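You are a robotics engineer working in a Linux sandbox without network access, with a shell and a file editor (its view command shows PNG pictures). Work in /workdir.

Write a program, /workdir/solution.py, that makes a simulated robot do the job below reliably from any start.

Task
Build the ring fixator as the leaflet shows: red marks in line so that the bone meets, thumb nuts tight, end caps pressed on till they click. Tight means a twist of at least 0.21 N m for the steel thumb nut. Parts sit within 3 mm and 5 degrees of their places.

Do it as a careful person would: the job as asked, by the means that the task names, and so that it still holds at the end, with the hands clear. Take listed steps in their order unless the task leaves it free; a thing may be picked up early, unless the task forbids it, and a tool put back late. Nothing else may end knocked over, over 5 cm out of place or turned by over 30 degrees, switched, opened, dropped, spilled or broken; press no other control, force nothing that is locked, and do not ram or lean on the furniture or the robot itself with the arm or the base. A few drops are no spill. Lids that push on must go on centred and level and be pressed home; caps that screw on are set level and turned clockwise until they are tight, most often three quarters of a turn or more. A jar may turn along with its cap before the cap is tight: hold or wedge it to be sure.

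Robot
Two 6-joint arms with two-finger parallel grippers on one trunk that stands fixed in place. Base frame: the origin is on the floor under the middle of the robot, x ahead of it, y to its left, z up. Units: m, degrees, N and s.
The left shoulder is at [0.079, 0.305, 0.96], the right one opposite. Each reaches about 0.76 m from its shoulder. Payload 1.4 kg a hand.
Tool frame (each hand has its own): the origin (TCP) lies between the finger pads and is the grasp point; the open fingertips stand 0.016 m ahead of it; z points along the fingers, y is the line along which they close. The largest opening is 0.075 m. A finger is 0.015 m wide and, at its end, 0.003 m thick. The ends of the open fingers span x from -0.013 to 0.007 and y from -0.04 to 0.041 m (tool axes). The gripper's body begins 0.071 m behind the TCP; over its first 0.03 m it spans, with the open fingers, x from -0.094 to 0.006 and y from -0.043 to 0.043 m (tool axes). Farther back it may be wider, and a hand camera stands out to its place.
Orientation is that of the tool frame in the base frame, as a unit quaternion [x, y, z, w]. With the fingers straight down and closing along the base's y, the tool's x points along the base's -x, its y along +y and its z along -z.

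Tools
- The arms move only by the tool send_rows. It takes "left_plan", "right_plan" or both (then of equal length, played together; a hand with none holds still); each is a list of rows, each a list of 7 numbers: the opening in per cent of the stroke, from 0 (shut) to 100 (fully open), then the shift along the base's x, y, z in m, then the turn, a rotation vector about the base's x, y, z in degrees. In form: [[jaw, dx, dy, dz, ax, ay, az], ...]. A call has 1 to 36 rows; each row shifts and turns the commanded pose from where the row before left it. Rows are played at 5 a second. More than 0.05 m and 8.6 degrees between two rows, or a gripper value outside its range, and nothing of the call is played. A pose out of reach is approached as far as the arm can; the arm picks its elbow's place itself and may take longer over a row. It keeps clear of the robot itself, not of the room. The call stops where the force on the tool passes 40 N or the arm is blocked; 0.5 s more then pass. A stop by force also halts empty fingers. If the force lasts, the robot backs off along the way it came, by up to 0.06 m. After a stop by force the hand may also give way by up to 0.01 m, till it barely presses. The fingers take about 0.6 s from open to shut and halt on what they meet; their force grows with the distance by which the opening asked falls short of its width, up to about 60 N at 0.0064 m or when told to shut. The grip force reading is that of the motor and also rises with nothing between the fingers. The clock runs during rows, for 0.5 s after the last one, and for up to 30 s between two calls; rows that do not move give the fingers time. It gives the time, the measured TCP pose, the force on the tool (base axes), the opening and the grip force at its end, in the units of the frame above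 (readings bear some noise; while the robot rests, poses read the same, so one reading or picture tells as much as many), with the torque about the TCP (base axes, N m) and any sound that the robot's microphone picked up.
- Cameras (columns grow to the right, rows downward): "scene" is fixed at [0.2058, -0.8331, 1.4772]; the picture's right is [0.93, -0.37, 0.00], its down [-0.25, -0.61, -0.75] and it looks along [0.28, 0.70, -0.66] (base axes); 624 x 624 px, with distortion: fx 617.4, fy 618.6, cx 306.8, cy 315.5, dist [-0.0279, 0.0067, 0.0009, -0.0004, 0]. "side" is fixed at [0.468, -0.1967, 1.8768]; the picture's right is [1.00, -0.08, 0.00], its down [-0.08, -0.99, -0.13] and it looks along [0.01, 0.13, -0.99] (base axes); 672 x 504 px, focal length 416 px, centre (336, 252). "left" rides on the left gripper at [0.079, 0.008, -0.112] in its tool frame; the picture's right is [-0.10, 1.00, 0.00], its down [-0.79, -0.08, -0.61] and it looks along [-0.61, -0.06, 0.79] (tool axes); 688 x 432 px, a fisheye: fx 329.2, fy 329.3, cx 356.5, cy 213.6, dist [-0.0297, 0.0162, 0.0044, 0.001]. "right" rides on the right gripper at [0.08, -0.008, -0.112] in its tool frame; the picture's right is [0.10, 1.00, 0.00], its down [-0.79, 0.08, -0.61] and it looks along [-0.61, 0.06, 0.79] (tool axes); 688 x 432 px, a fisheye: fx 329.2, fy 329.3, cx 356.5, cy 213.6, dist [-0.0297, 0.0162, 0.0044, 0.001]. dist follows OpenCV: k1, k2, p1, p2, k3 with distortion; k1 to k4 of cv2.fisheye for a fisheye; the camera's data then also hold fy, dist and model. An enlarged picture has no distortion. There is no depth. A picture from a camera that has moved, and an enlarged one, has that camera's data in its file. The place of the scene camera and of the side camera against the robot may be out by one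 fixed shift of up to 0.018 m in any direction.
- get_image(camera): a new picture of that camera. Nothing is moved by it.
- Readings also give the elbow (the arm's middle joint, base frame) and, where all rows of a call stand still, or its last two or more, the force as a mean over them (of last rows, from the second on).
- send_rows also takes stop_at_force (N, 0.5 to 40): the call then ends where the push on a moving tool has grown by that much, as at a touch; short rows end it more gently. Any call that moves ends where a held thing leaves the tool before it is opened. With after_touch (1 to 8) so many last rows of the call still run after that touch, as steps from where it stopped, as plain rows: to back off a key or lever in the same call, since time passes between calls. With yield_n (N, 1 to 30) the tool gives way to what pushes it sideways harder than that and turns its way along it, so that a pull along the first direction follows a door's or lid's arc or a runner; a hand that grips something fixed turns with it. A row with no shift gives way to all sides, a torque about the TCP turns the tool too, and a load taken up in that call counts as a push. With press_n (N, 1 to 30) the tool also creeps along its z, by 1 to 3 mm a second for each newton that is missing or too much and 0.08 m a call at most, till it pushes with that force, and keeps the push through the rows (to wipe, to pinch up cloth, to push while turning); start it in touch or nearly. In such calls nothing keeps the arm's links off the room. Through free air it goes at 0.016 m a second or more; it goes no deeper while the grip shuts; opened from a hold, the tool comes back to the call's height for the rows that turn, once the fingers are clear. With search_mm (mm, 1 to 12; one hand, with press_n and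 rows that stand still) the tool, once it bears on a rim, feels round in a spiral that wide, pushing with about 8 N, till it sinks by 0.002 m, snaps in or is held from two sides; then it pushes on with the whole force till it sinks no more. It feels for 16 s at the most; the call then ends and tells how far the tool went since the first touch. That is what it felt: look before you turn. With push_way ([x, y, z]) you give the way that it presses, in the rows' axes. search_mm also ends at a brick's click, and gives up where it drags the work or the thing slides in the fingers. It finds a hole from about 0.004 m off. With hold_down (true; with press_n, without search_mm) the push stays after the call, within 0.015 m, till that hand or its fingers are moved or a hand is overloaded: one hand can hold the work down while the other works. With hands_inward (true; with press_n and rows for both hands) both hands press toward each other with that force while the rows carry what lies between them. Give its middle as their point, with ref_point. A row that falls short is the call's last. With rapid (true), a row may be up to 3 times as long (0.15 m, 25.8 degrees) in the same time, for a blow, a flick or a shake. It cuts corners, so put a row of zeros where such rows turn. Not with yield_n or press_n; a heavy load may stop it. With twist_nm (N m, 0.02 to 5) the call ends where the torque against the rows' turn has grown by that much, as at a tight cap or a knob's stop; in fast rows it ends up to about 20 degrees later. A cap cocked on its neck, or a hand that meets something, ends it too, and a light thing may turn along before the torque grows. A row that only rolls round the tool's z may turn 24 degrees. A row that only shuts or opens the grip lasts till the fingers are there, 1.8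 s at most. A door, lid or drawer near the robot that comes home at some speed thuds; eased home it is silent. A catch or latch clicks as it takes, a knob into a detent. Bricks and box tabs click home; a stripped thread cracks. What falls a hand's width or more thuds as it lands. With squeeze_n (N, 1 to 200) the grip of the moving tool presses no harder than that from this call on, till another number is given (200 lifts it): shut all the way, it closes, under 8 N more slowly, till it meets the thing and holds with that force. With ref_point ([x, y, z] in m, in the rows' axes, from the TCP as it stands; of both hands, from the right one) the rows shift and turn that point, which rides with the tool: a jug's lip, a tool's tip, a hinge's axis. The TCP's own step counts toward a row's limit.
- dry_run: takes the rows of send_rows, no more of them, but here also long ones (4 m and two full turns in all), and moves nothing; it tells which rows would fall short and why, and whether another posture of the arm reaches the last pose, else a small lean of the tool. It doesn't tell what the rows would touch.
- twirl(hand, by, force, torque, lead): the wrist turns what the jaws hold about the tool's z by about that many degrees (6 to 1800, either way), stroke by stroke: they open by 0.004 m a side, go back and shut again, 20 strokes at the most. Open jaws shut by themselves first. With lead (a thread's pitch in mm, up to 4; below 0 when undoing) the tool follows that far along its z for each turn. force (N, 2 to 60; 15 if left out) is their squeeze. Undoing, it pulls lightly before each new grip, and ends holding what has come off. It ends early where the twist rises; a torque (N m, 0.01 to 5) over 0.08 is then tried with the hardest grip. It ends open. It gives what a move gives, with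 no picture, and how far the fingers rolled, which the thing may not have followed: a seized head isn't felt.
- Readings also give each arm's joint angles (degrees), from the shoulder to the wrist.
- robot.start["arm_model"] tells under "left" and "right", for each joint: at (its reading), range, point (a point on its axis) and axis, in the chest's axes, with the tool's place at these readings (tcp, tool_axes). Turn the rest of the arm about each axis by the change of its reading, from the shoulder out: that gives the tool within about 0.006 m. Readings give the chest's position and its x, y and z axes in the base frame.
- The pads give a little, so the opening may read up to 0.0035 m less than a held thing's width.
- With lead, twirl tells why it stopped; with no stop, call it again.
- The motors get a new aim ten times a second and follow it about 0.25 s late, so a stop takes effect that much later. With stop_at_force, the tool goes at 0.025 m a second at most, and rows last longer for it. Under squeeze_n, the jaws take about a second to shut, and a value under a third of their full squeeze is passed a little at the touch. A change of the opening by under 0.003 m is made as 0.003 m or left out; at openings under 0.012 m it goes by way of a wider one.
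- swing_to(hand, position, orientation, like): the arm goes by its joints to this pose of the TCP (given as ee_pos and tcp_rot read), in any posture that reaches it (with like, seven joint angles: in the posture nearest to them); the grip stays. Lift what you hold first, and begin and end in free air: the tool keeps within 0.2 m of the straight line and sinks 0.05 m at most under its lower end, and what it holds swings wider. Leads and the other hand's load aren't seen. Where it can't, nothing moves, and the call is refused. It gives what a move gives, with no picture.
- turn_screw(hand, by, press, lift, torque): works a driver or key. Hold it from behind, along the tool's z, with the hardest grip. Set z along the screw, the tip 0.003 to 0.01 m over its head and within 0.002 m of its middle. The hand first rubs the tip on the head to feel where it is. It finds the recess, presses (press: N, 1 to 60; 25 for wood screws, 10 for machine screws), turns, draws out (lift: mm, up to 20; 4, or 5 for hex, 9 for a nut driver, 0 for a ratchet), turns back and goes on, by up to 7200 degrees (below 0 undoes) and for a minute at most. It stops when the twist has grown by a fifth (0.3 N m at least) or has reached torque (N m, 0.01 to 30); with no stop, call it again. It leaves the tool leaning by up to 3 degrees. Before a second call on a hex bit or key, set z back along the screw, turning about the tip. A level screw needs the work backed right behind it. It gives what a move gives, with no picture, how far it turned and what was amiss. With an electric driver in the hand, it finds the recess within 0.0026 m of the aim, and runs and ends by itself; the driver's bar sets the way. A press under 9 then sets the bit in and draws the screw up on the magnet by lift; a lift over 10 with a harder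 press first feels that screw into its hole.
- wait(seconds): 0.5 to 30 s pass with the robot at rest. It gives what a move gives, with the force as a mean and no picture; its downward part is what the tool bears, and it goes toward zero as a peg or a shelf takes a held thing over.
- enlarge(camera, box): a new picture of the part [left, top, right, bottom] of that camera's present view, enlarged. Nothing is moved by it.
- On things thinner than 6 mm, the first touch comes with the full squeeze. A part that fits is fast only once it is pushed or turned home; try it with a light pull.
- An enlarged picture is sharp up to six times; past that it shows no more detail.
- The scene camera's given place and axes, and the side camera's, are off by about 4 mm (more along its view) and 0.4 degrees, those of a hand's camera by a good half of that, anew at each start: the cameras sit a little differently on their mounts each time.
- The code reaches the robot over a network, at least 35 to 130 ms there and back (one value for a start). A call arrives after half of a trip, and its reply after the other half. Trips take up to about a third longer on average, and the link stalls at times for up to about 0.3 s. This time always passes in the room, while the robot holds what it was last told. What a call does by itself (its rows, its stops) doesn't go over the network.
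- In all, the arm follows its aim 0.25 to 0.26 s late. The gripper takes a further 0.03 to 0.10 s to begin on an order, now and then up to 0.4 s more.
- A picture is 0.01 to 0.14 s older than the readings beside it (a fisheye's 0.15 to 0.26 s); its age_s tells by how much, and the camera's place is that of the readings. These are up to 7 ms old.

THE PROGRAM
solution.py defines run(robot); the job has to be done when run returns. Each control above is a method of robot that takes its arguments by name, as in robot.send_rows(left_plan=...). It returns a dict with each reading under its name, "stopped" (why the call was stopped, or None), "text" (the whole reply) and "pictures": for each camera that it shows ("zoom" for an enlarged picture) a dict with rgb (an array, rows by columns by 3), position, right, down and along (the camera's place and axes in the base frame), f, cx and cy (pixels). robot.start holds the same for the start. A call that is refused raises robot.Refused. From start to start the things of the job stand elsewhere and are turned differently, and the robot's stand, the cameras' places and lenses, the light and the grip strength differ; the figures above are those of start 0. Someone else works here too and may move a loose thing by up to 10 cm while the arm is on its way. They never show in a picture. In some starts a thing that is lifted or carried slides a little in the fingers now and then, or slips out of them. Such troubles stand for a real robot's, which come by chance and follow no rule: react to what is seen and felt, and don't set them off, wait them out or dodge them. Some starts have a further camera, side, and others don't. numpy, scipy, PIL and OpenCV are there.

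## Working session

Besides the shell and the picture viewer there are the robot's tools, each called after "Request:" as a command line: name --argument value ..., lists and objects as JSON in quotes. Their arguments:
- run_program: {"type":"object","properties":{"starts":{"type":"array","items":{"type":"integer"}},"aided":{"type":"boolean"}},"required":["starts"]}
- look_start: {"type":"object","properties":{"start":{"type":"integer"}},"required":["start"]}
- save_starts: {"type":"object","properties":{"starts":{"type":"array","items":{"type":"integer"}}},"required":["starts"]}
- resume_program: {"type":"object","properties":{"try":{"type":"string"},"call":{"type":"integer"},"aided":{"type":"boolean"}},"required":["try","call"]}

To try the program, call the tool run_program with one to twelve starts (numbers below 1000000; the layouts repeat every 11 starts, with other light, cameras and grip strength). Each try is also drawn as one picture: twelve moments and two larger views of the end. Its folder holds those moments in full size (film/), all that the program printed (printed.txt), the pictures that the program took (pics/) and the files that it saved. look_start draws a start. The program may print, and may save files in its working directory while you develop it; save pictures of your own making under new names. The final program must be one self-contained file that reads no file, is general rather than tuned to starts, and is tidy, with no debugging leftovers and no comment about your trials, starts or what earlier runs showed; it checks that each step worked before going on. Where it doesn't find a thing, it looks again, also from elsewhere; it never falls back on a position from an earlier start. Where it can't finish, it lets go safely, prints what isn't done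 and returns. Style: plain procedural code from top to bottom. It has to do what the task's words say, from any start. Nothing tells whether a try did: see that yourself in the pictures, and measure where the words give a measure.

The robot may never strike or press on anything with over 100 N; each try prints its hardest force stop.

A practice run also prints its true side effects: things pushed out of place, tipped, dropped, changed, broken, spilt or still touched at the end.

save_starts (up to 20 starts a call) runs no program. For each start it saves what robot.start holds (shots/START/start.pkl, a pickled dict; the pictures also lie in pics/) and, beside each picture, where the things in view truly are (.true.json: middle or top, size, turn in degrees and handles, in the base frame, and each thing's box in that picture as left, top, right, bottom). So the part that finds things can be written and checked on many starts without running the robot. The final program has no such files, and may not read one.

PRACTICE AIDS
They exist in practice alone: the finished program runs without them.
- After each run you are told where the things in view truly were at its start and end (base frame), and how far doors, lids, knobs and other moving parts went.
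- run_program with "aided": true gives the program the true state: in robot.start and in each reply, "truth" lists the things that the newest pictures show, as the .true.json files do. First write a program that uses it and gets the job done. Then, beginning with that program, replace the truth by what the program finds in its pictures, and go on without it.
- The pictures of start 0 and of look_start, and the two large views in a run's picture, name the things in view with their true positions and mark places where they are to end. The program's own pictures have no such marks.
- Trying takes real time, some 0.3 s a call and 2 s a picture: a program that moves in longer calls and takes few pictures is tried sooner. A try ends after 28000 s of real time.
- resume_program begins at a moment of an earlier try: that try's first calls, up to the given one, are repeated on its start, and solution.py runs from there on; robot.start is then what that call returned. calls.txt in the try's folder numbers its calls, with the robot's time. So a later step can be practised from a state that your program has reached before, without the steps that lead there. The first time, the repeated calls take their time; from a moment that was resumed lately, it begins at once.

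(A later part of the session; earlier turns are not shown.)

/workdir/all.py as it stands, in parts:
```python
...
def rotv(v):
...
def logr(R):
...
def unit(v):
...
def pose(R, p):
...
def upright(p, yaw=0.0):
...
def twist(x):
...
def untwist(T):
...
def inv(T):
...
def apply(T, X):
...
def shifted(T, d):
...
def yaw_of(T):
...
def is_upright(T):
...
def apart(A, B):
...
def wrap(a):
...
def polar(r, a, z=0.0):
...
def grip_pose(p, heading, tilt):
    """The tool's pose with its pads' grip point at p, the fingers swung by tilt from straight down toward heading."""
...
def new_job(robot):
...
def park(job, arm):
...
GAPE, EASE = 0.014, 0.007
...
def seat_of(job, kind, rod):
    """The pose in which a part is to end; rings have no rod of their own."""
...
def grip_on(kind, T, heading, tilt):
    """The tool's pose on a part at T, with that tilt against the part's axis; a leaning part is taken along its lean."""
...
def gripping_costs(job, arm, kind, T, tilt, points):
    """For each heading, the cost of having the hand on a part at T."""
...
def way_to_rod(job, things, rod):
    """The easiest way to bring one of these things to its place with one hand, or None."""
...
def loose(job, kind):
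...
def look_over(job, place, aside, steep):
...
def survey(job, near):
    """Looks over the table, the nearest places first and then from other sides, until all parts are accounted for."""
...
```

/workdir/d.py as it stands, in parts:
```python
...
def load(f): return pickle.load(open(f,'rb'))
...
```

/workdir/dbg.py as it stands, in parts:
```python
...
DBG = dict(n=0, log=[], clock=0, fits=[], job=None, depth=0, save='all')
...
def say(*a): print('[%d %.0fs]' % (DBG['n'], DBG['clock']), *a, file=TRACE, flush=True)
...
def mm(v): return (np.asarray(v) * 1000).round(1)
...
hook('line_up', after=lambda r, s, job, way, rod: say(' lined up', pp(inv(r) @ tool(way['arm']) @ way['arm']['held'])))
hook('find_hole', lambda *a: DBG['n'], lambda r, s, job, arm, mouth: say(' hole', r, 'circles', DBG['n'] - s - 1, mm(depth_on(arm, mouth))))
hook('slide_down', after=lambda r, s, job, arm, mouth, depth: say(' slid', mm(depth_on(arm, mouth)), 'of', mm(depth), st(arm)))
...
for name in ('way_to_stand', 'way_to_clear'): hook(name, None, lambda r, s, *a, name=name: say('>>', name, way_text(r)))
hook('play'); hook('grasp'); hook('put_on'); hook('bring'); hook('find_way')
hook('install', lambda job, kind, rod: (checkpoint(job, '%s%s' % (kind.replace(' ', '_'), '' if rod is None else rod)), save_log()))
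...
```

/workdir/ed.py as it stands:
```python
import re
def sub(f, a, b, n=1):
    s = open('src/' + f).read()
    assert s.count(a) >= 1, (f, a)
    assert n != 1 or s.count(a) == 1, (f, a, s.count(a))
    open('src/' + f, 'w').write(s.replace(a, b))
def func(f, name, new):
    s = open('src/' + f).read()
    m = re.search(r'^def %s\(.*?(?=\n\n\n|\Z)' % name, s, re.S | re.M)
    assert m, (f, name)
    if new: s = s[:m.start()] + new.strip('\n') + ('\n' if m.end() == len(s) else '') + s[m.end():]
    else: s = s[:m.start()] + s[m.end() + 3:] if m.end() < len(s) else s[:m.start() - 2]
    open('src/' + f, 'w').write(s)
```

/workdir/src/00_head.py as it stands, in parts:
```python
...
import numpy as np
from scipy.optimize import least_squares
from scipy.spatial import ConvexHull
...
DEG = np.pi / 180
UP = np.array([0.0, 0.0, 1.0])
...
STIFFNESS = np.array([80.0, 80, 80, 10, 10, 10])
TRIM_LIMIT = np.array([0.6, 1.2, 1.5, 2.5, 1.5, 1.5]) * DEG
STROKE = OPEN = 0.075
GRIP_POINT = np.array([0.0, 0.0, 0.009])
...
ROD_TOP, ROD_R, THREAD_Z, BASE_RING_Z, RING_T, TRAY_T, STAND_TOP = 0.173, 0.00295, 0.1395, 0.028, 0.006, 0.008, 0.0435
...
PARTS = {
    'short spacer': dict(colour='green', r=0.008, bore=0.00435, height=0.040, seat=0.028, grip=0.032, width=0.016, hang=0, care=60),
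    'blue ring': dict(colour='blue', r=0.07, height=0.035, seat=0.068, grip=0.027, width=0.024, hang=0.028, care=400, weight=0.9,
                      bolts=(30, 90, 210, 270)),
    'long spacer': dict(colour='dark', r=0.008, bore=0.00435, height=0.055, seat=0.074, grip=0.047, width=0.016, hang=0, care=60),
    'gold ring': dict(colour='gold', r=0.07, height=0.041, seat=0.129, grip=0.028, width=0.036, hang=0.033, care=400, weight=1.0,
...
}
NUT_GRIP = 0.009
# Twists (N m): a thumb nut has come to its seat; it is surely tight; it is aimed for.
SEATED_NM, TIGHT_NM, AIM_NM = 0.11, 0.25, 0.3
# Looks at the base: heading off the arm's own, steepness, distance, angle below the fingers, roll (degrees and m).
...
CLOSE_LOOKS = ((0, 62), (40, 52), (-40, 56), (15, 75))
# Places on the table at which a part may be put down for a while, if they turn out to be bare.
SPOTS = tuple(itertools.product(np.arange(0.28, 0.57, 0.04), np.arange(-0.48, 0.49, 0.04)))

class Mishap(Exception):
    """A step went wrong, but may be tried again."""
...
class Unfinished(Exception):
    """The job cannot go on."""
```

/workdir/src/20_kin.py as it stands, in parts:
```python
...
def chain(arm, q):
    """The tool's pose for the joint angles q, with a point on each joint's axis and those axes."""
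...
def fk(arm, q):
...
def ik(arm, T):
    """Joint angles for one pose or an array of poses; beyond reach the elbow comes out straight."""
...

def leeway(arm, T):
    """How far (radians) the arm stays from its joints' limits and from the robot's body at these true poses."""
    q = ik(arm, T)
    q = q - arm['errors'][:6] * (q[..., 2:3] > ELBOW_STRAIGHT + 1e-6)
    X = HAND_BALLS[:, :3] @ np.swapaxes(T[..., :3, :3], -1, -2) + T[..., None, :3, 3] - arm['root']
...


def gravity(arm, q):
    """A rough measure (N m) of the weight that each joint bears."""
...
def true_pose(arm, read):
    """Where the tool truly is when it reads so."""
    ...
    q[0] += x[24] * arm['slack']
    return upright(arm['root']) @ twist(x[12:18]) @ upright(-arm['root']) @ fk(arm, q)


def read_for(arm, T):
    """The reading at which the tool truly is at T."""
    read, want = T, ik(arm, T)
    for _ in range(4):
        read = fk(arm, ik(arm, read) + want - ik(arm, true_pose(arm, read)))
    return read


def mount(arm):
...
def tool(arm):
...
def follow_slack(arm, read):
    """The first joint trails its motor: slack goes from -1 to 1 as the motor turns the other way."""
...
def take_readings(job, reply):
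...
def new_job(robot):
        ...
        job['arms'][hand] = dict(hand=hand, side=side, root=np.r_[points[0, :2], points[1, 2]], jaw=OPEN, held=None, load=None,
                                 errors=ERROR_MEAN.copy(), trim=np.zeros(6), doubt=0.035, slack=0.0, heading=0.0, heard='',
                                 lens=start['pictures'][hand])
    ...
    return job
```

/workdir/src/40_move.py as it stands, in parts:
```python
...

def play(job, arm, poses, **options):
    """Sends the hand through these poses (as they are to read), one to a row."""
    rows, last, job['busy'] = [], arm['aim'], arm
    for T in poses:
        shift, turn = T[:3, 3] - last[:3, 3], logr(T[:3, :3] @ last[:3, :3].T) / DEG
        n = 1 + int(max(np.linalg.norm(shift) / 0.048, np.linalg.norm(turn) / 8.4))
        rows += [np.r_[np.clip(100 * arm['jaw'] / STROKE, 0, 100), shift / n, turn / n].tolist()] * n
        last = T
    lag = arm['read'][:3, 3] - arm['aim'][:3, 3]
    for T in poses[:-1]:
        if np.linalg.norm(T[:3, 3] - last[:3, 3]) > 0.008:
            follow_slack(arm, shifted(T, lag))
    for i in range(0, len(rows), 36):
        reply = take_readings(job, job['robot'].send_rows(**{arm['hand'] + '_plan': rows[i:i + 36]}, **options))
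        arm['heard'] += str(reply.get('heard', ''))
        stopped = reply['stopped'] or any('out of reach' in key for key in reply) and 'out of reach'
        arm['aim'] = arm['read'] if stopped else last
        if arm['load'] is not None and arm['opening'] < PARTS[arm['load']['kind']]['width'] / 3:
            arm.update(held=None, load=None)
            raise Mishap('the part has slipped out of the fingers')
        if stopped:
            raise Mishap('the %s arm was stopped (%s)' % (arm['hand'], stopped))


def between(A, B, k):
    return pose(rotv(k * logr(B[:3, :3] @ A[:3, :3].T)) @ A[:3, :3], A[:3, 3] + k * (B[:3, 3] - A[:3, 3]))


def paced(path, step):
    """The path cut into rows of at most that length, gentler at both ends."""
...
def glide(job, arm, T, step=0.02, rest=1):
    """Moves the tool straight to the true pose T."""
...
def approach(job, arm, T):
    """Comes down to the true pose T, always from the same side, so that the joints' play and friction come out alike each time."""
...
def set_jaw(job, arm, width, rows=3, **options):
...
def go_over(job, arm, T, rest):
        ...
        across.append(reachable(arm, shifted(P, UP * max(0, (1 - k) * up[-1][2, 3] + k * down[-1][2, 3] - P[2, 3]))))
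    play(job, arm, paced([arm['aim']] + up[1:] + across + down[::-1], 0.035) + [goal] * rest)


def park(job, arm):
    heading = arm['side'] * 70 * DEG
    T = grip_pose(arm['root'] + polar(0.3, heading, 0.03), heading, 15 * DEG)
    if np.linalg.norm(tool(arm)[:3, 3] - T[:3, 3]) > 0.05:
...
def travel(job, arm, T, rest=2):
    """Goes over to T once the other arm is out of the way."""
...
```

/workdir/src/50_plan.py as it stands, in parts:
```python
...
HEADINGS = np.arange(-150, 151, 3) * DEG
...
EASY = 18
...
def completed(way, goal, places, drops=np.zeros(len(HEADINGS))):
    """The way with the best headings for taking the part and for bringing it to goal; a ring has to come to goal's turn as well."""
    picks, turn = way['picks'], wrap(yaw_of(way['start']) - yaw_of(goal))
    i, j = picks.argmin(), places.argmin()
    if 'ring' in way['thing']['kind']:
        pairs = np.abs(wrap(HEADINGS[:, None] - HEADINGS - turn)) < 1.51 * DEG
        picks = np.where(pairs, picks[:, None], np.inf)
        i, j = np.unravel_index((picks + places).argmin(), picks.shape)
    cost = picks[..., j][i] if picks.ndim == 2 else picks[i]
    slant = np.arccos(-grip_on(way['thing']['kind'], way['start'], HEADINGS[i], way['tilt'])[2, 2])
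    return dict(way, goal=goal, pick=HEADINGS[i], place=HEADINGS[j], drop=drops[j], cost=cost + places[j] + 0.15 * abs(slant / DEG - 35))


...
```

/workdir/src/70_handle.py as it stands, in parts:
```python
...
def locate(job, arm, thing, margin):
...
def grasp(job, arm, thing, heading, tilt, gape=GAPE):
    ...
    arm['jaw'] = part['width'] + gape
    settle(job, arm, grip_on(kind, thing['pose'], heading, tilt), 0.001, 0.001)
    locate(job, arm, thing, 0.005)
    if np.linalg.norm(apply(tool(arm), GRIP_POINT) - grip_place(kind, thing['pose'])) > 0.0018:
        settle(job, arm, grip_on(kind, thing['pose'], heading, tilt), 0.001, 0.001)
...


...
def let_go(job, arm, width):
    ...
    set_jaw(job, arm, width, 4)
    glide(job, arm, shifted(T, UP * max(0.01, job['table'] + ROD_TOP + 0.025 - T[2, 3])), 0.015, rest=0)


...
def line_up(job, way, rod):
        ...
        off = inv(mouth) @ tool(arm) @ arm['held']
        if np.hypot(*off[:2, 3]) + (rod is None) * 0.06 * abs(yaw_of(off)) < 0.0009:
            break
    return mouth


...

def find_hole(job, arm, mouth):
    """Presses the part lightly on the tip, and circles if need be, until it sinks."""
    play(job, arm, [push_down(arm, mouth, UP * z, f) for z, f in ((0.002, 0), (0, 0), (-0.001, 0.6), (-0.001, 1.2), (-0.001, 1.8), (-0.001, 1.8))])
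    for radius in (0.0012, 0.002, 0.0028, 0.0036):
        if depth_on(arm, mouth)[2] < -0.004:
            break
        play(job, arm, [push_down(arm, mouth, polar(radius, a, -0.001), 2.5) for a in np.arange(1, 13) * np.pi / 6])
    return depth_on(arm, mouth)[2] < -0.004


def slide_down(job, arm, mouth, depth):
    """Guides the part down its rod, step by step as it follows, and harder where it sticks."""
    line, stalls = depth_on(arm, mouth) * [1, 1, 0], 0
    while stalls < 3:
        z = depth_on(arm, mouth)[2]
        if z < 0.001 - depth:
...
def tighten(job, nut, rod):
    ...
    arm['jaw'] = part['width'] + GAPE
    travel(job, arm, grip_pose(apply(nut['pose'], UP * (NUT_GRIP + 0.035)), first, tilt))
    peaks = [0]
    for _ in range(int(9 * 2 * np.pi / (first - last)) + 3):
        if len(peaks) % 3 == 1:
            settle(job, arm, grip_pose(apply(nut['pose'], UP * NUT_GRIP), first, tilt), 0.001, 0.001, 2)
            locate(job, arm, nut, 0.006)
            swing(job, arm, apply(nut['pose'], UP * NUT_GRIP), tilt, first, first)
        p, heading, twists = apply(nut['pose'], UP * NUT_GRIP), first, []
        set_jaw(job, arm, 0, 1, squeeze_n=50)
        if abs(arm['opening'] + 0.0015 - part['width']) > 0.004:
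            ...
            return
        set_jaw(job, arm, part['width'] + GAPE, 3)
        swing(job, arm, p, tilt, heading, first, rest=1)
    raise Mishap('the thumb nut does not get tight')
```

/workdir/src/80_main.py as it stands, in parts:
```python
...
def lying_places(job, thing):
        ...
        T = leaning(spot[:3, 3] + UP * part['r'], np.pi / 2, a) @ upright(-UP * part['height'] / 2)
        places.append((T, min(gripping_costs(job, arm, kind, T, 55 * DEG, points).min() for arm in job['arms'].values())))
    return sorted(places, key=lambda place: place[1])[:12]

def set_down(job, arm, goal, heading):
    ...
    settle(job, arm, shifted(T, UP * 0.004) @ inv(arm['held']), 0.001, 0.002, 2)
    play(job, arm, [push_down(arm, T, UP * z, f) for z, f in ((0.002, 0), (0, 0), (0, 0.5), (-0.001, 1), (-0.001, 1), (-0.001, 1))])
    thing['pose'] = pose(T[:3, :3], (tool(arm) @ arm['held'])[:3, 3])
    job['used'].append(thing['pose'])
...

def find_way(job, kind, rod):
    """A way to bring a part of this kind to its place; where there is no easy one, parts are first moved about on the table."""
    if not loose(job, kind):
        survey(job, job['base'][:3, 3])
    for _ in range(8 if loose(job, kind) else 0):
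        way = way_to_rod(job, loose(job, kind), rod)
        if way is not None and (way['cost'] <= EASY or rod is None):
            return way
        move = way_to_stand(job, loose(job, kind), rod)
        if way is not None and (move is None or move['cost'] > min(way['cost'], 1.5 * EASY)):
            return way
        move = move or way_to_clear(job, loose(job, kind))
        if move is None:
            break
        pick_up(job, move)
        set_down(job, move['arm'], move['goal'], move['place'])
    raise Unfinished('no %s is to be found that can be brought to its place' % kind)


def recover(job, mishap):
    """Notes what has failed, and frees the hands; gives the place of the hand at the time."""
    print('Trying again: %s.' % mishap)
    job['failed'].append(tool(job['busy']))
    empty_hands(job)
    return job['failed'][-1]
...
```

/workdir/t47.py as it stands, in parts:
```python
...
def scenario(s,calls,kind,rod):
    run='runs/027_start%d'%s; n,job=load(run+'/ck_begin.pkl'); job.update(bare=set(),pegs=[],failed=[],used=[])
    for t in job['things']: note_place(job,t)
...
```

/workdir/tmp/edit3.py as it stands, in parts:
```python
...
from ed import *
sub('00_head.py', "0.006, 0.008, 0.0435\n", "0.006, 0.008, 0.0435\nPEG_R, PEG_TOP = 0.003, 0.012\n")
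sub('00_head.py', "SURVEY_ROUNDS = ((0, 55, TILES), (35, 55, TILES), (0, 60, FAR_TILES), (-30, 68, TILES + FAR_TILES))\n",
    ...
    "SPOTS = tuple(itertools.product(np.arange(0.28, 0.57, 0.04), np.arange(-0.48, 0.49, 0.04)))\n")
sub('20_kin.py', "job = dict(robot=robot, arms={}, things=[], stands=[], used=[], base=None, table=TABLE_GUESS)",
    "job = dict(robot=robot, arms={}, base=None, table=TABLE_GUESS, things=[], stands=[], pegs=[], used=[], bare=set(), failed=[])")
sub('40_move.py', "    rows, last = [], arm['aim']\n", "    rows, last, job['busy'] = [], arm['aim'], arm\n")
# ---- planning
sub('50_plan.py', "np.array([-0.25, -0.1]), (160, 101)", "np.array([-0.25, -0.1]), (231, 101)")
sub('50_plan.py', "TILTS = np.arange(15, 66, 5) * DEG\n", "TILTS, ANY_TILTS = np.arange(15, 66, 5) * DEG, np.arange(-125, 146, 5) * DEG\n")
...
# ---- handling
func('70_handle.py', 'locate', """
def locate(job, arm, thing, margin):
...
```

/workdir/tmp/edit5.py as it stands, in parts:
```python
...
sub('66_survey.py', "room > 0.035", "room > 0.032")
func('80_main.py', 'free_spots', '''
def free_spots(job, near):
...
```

```bash
cd /workdir && rm -rf old/src_v2 && cp -r src old/src_v2 && python3 - <<'E'
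from ed import *
sub('00_head.py','from scipy.optimize import least_squares','from scipy.optimize import least_squares, lsq_linear')
sub('00_head.py','NUT_GRIP = 0.009','NUT_GRIP, PITCH = 0.009, 0.001')
sub('00_head.py','SEATED_NM, TIGHT_NM, AIM_NM = 0.11, 0.25, 0.3','SEATED_NM, TIGHT_NM, AIM_NM = 0.11, 0.27, 0.31')
sub('20_kin.py','''def leeway(arm, T):
    """How far (radians) the arm stays from its joints' limits and from the robot's body at these true poses."""
    q = ik(arm, T)
''','''def footing(arm):
    """How far the whole arm is out of its place."""
    return upright(arm['root']) @ twist(arm['errors'][12:18]) @ upright(-arm['root'])


def leeway(arm, T):
    """How far (radians) the arm stays from its joints' limits and from the robot's body at these true poses."""
    T = inv(footing(arm)) @ T
    q = ik(arm, T)
''')
sub('20_kin.py',"    return upright(arm['root']) @ twist(x[12:18]) @ upright(-arm['root']) @ fk(arm, q)","    return footing(arm) @ fk(arm, q)")
func('20_kin.py','read_for','''
def read_for(arm, T):
    """The reading at which the tool truly is at T."""
    x, want = arm['errors'], ik(arm, inv(footing(arm)) @ T)
    q = want - x[:6] - x[6:12] * gravity(arm, want - x[:6])
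    q[0] -= x[24] * arm['slack']
    return fk(arm, q)
''')
sub('20_kin.py',"slack=0.0, heading=0.0, heard='',","slack=0.0, heading=0.0, rests=0, heard='',")
func('40_move.py','play','''
def play(job, arm, poses, **options):
    """Sends the hand through these poses (as they are to read), one to a row; rows count in steps of 0.1 mm and 0.01 degrees."""
    rows, aims, job['busy'] = [], [arm['aim']], arm
    for T in poses:
        shift, turn = T[:3, 3] - aims[-1][:3, 3], logr(T[:3, :3] @ aims[-1][:3, :3].T) / DEG
        n = 1 + int(max(np.linalg.norm(shift) / 0.048, np.linalg.norm(turn) / 8.4))
        shift, turn = (shift / n).round(4), (turn / n).round(2)
        for _ in range(n):
            rows.append(np.r_[np.clip(100 * arm['jaw'] / STROKE, 0, 100), shift, turn].tolist())
            aims.append(pose(rotv(turn * DEG) @ aims[-1][:3, :3], aims[-1][:3, 3] + shift))
    lag = arm['read'][:3, 3] - arm['aim'][:3, 3]
    for T in poses[:-1]:
        if np.linalg.norm(T[:3, 3] - poses[-1][:3, 3]) > 0.008:
            follow_slack(arm, shifted(T, lag))
    for i in range(0, len(rows), 36):
        reply = take_readings(job, job['robot'].send_rows(**{arm['hand'] + '_plan': rows[i:i + 36]}, **options))
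        stopped = reply['stopped'] or any('out of reach' in key for key in reply) and 'out of reach'
        arm.update(aim=aims[:i + 37][-1], heard=arm['heard'] + str(reply.get('heard', '')))
        if stopped:
            arm.update(aim=arm['read'], rests=0)
        if arm['load'] is not None and arm['opening'] < PARTS[arm['load']['kind']]['width'] / 3:
            arm.update(held=None, load=None)
            raise Mishap('the part has slipped out of the fingers')
        if stopped:
            raise Mishap('the %s arm was stopped (%s)' % (arm['hand'], stopped))
''')
func('40_move.py','command','''
def jacobian(arm, q):
    """How the held part, or else the grip point, shifts and turns with each joint."""
    T, points, axes = chain(arm, q)
    return np.cross(axes, apply(T, working_point(arm)) - points).T, axes.T


def command(arm, T, force=np.zeros(3)):
    """What to ask for, so that the tool comes to the true pose T, or, held up there, pushes its load with that force."""
    q = ik(arm, read_for(arm, T))
    weight = 0 if arm['load'] is None else PARTS[arm['load']['kind']].get('weight', 0.1)
    return fk(arm, q + arm['trim'] + (force + weight * UP) @ jacobian(arm, q)[0] / STIFFNESS)
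''')
sub('40_move.py','''def jacobian(arm, q):
    """How the held part, or else the grip point, shifts and turns with each joint."""''','''def working_point(arm):
    return GRIP_POINT if arm['held'] is None else arm['held'][:3, 3]


def jacobian(arm, q):
    """How the working point shifts, and how the tool turns, with each joint."""''')
func('40_move.py','settle','''
def settle(job, arm, T, across, along, tries=4):
    """Approaches T, and trims the command until the tool rests there, within these bounds sideways and in height."""
    for _ in range(tries):
        approach(job, arm, T)
        off = apply(T, working_point(arm)) - apply(tool(arm), working_point(arm))
        if np.hypot(*off[:2]) < across and abs(off[2]) < along:
            return True
        shifts, turning = jacobian(arm, ik(arm, arm['read']))
        J = np.vstack([shifts, 0.08 * turning])
        wanted = J @ arm['trim'] + 0.8 * np.r_[off, 0.08 * logr(T[:3, :3] @ tool(arm)[:3, :3].T)]
        arm['trim'] = lsq_linear(np.vstack([J, 0.02 * np.eye(6)]), np.r_[wanted, np.zeros(6)], (-TRIM_LIMIT, TRIM_LIMIT), 'bvls').x
    return False


def straddle(job, arm, T):
    """Lines the open fingers up over a part, and lowers them round it to the true pose T."""
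    settle(job, arm, shifted(T, UP * 0.025), 0.002, 0.004, 3)
    settle(job, arm, T, 0.001, 0.001)
    if np.linalg.norm(apply(T, GRIP_POINT) - apply(tool(arm), GRIP_POINT)) > 0.005:
        raise Mishap('the fingers do not get round the part')
''')
sub('40_move.py','''    play(job, arm, paced([arm['aim']] + up[1:] + across + down[::-1], 0.035) + [goal] * rest)
''','''    play(job, arm, paced([arm['aim']] + up[1:] + across + down[::-1], 0.035) + [goal] * rest)
    if rest and arm['load'] is None:
        # A stop leaves the commanded pose in doubt; it is where the free hand comes to rest on average.
        arm['rests'] += 1
        arm['aim'] = between(arm['aim'], arm['read'], 1 / arm['rests'])
''')
sub('70_handle.py','''    settle(job, arm, grip_on(kind, thing['pose'], heading, tilt), 0.001, 0.001)
    locate(job, arm, thing, 0.005)
''','''    straddle(job, arm, grip_on(kind, thing['pose'], heading, tilt))
    with contextlib.suppress(Unseen):
        locate(job, arm, thing, 0.005)
''')
sub('70_handle.py',"""    glide(job, arm, shifted(T, UP * max(0.01, job['table'] + ROD_TOP + 0.025 - T[2, 3])), 0.015, rest=0)
""","""    rise = max(0.01, job['table'] + ROD_TOP + 0.025 - T[2, 3]) if apart(T, job['base']) < 0.1 else 0.03
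    glide(job, arm, shifted(T, UP * rise), 0.015, rest=0)
""")
sub('70_handle.py','''        if np.hypot(*off[:2, 3]) + (rod is None) * 0.06 * abs(yaw_of(off)) < 0.0009:
            break
    return mouth
''','''        miss = np.hypot(*off[:2, 3]) + (rod is None) * 0.06 * abs(yaw_of(off))
        if miss < 0.0009:
            break
    if miss > 0.004:
        raise Mishap('the %s cannot be brought over its place' % kind)
    return mouth
''')
func('70_handle.py','push_down','''
def push_down(arm, mouth, d, force, sideways=0):
    return command(arm, shifted(mouth, d) @ inv(arm['held']), sideways - UP * force)
''')
func('70_handle.py','find_hole','''
def find_hole(job, arm, mouth):
    """Presses the part lightly on the tip and, if need be, rubs it to and fro there until it sinks; tells whether it is on."""
    play(job, arm, [push_down(arm, mouth, UP * z, f) for z, f in ((0.002, 0), (0, 0), (-0.001, 0.6), (-0.001, 1.2), (-0.001, 1.8), (-0.001, 1.8))])
    d, rub = depth_on(arm, mouth), 0.5
    for k in range(16):
        if d[2] < -0.004 or np.hypot(*d[:2]) > 0.006:
            break
        goal = polar(0.0015 + 0.0001 * k, 0.76 * np.pi * k, d[2] - 0.001)
        toward = unit((goal - d) * [1, 1, 0])
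        play(job, arm, [push_down(arm, mouth, d + s * (goal - d), 2.5, s * rub * toward) for s in (0.33, 0.67, 1, 1)])
        d = depth_on(arm, mouth)
        rub = np.clip(rub + 400 * (goal - d) @ toward, 0, 5)
    return d[2] < -0.004 and np.hypot(*d[:2]) < 0.006
''')
sub('70_handle.py','''    travel(job, arm, grip_pose(apply(nut['pose'], UP * (NUT_GRIP + 0.035)), first, tilt))
    peaks = [0]
    for _ in range(int(9 * 2 * np.pi / (first - last)) + 3):
        if len(peaks) % 3 == 1:
            settle(job, arm, grip_pose(apply(nut['pose'], UP * NUT_GRIP), first, tilt), 0.001, 0.001, 2)
            locate(job, arm, nut, 0.006)
            swing(job, arm, apply(nut['pose'], UP * NUT_GRIP), tilt, first, first)
        p, heading, twists = apply(nut['pose'], UP * NUT_GRIP), first, []
''','''    p, lowest, peaks = apply(nut['pose'], UP * NUT_GRIP), job['table'] + part['seat'] + NUT_GRIP, [0]
    travel(job, arm, grip_pose(p + UP * 0.035, first, tilt))
    straddle(job, arm, grip_pose(p, first, tilt))
    for _ in range(int(9 * 2 * np.pi / (first - last)) + 3):
        heading, twists = first, []
''')
sub('70_handle.py','''        set_jaw(job, arm, part['width'] + GAPE, 3)
        swing(''','''        set_jaw(job, arm, part['width'] + GAPE, 3)
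        p[2] = max(p[2] - PITCH * (first - last) / (2 * np.pi), lowest)
        swing(''')
sub('80_main.py',"    play(job, arm, [push_down(arm, T, UP * z, f) for z, f in ((0.002, 0), (0, 0), (0, 0.5), (-0.001, 1), (-0.001, 1), (-0.001, 1))])\n","    slide_down(job, arm, T, 0.004)\n")
E
sed -i "s/say(' hole', r, 'circles', DBG\['n'\] - s - 1/say(' hole', r, 'rubs', DBG['n'] - s - 1/" dbg.py
python3 build.py && python3 lint.py | grep -v "unused local"; python3 - <<'E'
from d import *
n,job=load('runs/028_start60/ck_collar0.pkl'); arm=job['arms']['right']
for z in (0,0.02,0.038+0.015):
  T=grip_pose(apply(seat_of(job,'collar',0),UP*(0.0105+z)),27*DEG,40*DEG); print(leeway(arm,T)/DEG, ik(arm,read_for(arm,T))/DEG, untwist(inv(T)@true_pose(arm,read_for(arm,T)))*1000)
t0=time.time(); w=way_to_rod(job,loose(job,'collar'),0); print(w['arm']['hand'],w['tilt']/DEG,w['pick']/DEG,w['place']/DEG,w['drop'],w['cost'],time.time()-t0)
E
```

```text
unused globals ['run']
longest line 147 lines 1762
19.03757026795557 [28.7922 59.7261 40.5567 39.1436  0.4825 -2.3493] [ 0.021  -0.0003 -0.0011  0.0013  0.0774  0.0001]
12.409340503750146 [28.7777 60.7979 33.9322 44.6993  0.4732 -2.3605] [ 0.0156 -0.0002 -0.0038  0.0011  0.0643  0.0001]
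-8.35 [28.7537 67.2224 13.7392 58.4913  0.4577 -2.3789] [ 3.3325 -0.0377 -1.0675  0.0008  0.0375  0.0001]
right 45.0 -42.0 24.0 0.0013896102727919413 -0.23124331364706885 0.6024224758148193
```

```bash
cd /workdir && python3 - <<'E'
from ed import *
sub('80_main.py',"gripping_costs(job, arm, kind, T, 55 * DEG, points)","gripping_costs(job, arm, kind, T, 60 * DEG, points)")
E
sed -i "s/job.update(bare=set(),pegs=\[\],failed=\[\],used=\[\])/job.update(bare=set(),pegs=[],failed=[],used=[])/" t47.py; time python3 t47.py 2>&1 | cut -c1-170
```

```text
44 (152, 154) short spacer known 1 [(array([0.5  , 0.324, 0.752]), array([89., 18.]))]
   move: short spacer left lean 89 tilt 95 pick 18 place 60 drop 0 cost 3.2 goal [0.35 0.1  0.75] lean 90 4.2s
   rod: short spacer left lean 90 tilt 55 pick 60 place -51 drop 5 cost -2.0 goal [ 0.51 -0.15  0.77] lean 0 0.1s
44 (198, 200) end cap known 1 [(array([ 0.544, -0.547,  0.751]), array([87., 11.]))]
   move: end cap right lean 87 tilt 120 pick 12 place 60 drop 0 cost -3.0 goal [0.4  0.11 0.75] lean 90 4.3s
   rod: end cap left lean 90 tilt 60 pick 60 place -75 drop 0 cost -1.5 goal [ 0.51 -0.15  0.9 ] lean 0 0.1s
46 (75, 77) short spacer known 1 [(array([0.438, 0.34 , 0.753]), array([89., 15.]))]
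   move: short spacer left lean 91 tilt -40 pick 15 place 78 drop 0 cost 0.5 goal [0.4  0.16 0.74] lean 0 1.7s
   rod: short spacer right lean 0 tilt 35 pick 72 place 36 drop 37 cost -0.2 goal [ 0.54 -0.11  0.77] lean 0 0.1s
47 (78, 80) short spacer known 1 [(array([0.482, 0.416, 0.753]), array([89., 28.]))]
   move: short spacer left lean 89 tilt 125 pick 27 place -60 drop 0 cost -3.0 goal [ 0.35 -0.1   0.75] lean 90 3.6s
   rod: short spacer right lean 90 tilt 55 pick -60 place 36 drop 5 cost -2.0 goal [ 0.5  -0.06  0.77] lean 0 0.0s
47 (224, 226) blue ring known 1 [(array([0.495, 0.166, 0.759]), array([ 16., -50.]))]
   move: blue ring left lean 16 tilt 50 pick -51 place -75 drop 0 cost -1.8 goal [0.59 0.2  0.78] lean 0 2.0s
   rod: blue ring left lean 0 tilt 35 pick 42 place 0 drop 0 cost 0.3 goal [ 0.53 -0.    0.81] lean 0 0.1s
48 (92, 94) long spacer known 1 [(array([0.346, 0.339, 0.75 ]), array([81.,  5.]))]
   rod: long spacer left lean 81 tilt 65 pick 6 place -78 drop 0 cost 1.0 goal [ 0.52 -0.05  0.81] lean 0 0.2s
48 (138, 140) short spacer known 1 [(array([0.489, 0.299, 0.75 ]), array([89., 38.]))]
   move: short spacer left lean 89 tilt 105 pick 39 place -60 drop 0 cost -0.5 goal [ 0.39 -0.06  0.74] lean 90 3.4s
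   rod: short spacer right lean 90 tilt 55 pick -60 place 36 drop 5 cost -2.1 goal [ 0.52 -0.05  0.76] lean 0 0.0s
48 (153, 155) long spacer known 1 [(array([0.454, 0.268, 0.75 ]), array([90.,  7.]))]
   move: long spacer left lean 90 tilt 125 pick 6 place -60 drop 0 cost -3.2 goal [ 0.39 -0.06  0.74] lean 90 3.1s
   rod: long spacer right lean 90 tilt 55 pick -60 place 30 drop 0 cost -2.4 goal [ 0.52 -0.05  0.81] lean 0 0.0s
48 (217, 219) gold ring known 1 [(array([ 0.606, -0.199,  0.767]), array([ 26., 169.]))]
   rod: gold ring right lean 26 tilt 35 pick -12 place 63 drop 0 cost 1.9 goal [0.55 0.   0.87] lean 0 0.3s
52 (74, 76) short spacer known 1 [(array([0.607, 0.488, 0.754]), array([89.,  6.]))]
   move: long spacer left lean 0 tilt 35 pick -36 place -54 drop 0 cost -2.4 goal [0.44 0.4  0.74] lean 0 4.5s
   move: short spacer left lean 91 tilt -55 pick 6 place -90 drop 0 cost -3.0 goal [0.4  0.18 0.75] lean 90 3.9s
   rod: short spacer left lean 90 tilt 55 pick 90 place -36 drop 5 cost -2.0 goal [0.51 0.04 0.77] lean 0 0.0s
52 (173, 175) long spacer known 1 [(array([0.503, 0.425, 0.754]), array([87., 51.]))]
   move: long spacer left lean 93 tilt -40 pick 51 place -93 drop 0 cost -2.1 goal [0.4  0.36 0.74] lean 0 3.9s
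   rod: long spacer left lean 0 tilt 35 pick 72 place -30 drop 0 cost -2.4 goal [0.51 0.04 0.81] lean 0 0.1s
54 (93, 95) long spacer known 1 [(array([0.584, 0.612, 0.754]), array([98., 27.]))]
   move: long spacer left lean 82 tilt -40 pick 27 place -99 drop 0 cost -3.5 goal [0.4  0.28 0.74] lean 0 2.5s
   rod: long spacer left lean 0 tilt 35 pick 69 place -42 drop 0 cost -2.4 goal [0.51 0.14 0.81] lean 0 0.1s
54 (164, 166) long spacer known 1 [(array([0.382, 0.562, 0.754]), array([78., 28.]))]
   move: long spacer left lean 78 tilt 110 pick 27 place -60 drop 0 cost -2.4 goal [ 0.39 -0.02  0.75] lean 90 4.2s
   rod: long spacer right lean 90 tilt 60 pick -60 place 24 drop 0 cost -1.5 goal [0.51 0.14 0.81] lean 0 0.0s
real	1m32.152s
user	1m38.172s
sys	0m1.112s
```

```bash
cd /workdir && python3 - <<'E'
from ed import *
func('80_main.py','find_way','''
def find_way(job, kind, rod):
    """A way to bring a part of this kind to its place; where there is no easy one, parts are first moved about on the table."""
    unsearched = list(FRONT_STRIP)
    if not loose(job, kind):
        survey(job, job['base'][:3, 3])
    for _ in range(8 if loose(job, kind) else 0):
        way = way_to_rod(job, loose(job, kind), rod)
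        if way is not None and (way['cost'] <= EASY or rod is None):
            return way
        move = way_to_stand(job, loose(job, kind), rod)
        if way is not None and (move is None or move['cost'] > min(way['cost'], 1.5 * EASY)):
            return way
        move = move or way_to_clear(job, loose(job, kind))
        if move is None and not unsearched:
            break
        if move is None:
            while unsearched:
                look_over(job, np.r_[unsearched.pop(), job['table'] + 0.02], 0, 62)
        else:
            pick_up(job, move)
            set_down(job, move['arm'], move['goal'], move['place'])
    raise Unfinished('no %s is to be found that can be brought to its place' % kind)
''')
sub('00_head.py',"""# Places on the table at which a part may be put down for a while, if they turn out to be bare.
""","""# Places on the table at which a part may be put down for a while, if they turn out to be bare, and where to look for more.
FRONT_STRIP = tuple((0.38, y) for y in np.arange(-0.36, 0.37, 0.18))
""")
sub('50_plan.py','''    picks, turn = way['picks'], wrap(yaw_of(way['start']) - yaw_of(goal))
    i, j = picks.argmin(), places.argmin()
    if 'ring' in way['thing']['kind']:
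        pairs = np.abs(wrap(HEADINGS[:, None] - HEADINGS - turn)) < 1.51 * DEG
        picks = np.where(pairs, picks[:, None], np.inf)
        i, j = np.unravel_index((picks + places).argmin(), picks.shape)
    cost = picks[..., j][i] if picks.ndim == 2 else picks[i]
    slant = np.arccos(-grip_on(way['thing']['kind'], way['start'], HEADINGS[i], way['tilt'])[2, 2])
    return dict(way, goal=goal, pick=HEADINGS[i], place=HEADINGS[j], drop=drops[j], cost=cost + places[j] + 0.15 * abs(slant / DEG - 35))
''','''    kind, costs = way['thing']['kind'], way['picks'][:, None] + places
    if 'ring' in kind:
        costs[np.abs(wrap(HEADINGS[:, None] - HEADINGS - yaw_of(way['start']) + yaw_of(goal))) > 1.51 * DEG] = np.inf
    i, j = np.unravel_index(costs.argmin(), costs.shape)
    slant = np.arccos(-grip_on(kind, way['start'], HEADINGS[i], way['tilt'])[2, 2])
    return dict(way, goal=goal, pick=HEADINGS[i], place=HEADINGS[j], drop=drops[j], cost=costs[i, j] + 0.15 * abs(slant / DEG - 35))
''')
E
cat > e20.py <<'E'
RNG = np.random.default_rng(); LEFT = {'short spacer': 3, 'long spacer': 3, 'blue ring': 1, 'gold ring': 1, 'collar': 1, 'end cap': 3}
_pick, _line = pick_up, line_up
def pick_up(job, way):
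    _pick(job, way); kind = way['thing']['kind']
    if LEFT.get(kind, 0) > 0 and is_upright(way['start']) and RNG.random() < 0.6: LEFT[kind] -= 1; DBG['slip'] = way['arm']['hand'] + '_plan'
def line_up(job, way, rod):
    mouth = _line(job, way, rod); e = polar(RNG.uniform(0.001, 0.0022), RNG.random() * 6.28)
    say(' error put in', mm(e)); return shifted(mouth, e)
class Slipper:
    def __init__(s, r): s._r = r; s.start = r.start; s.Refused = r.Refused
    def __getattr__(s, name): return getattr(s._r, name)
    def send_rows(s, **kw):
        key = DBG.get('slip')
        if key not in kw or len(kw[key]) < 11: return s._r.send_rows(**kw)
        DBG['slip'] = None; k = int(RNG.integers(3, 10)); rows = kw[key]
        say('SLIP at row', k)
        r = s._r.send_rows(**{key: rows[:k - 2] + [[100] + r[1:] for r in rows[k - 2:k + 1]] + [[100] + [0] * 6] * 3 + [[0] * 7] * 8})
        return dict(r, stopped='slip put in')
def main(robot):
    job = new_job(Slipper(robot))
    steps = [(kind, rod) for kind in PARTS for rod in ([None] if 'ring' in kind else [0] if kind == 'thumb nut' else range(3))]
    try: build(job, steps); print('built')
    except Unfinished as e: print('Stopped', e, steps[0]); empty_hands(job)
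    for arm in job['arms'].values(): park(job, arm)
_print = print
def print(*a, **k):
    if k or not str(a[0]).startswith('Trying again'): _print(*a, **k)
E
python3 build.py dbg.py e20.py && python3 lint.py | grep -v "unused local"
```

```text
unused globals ['Image', 'go_on', 'os', 'sys', 'time']
longest line 339 lines 1900
```

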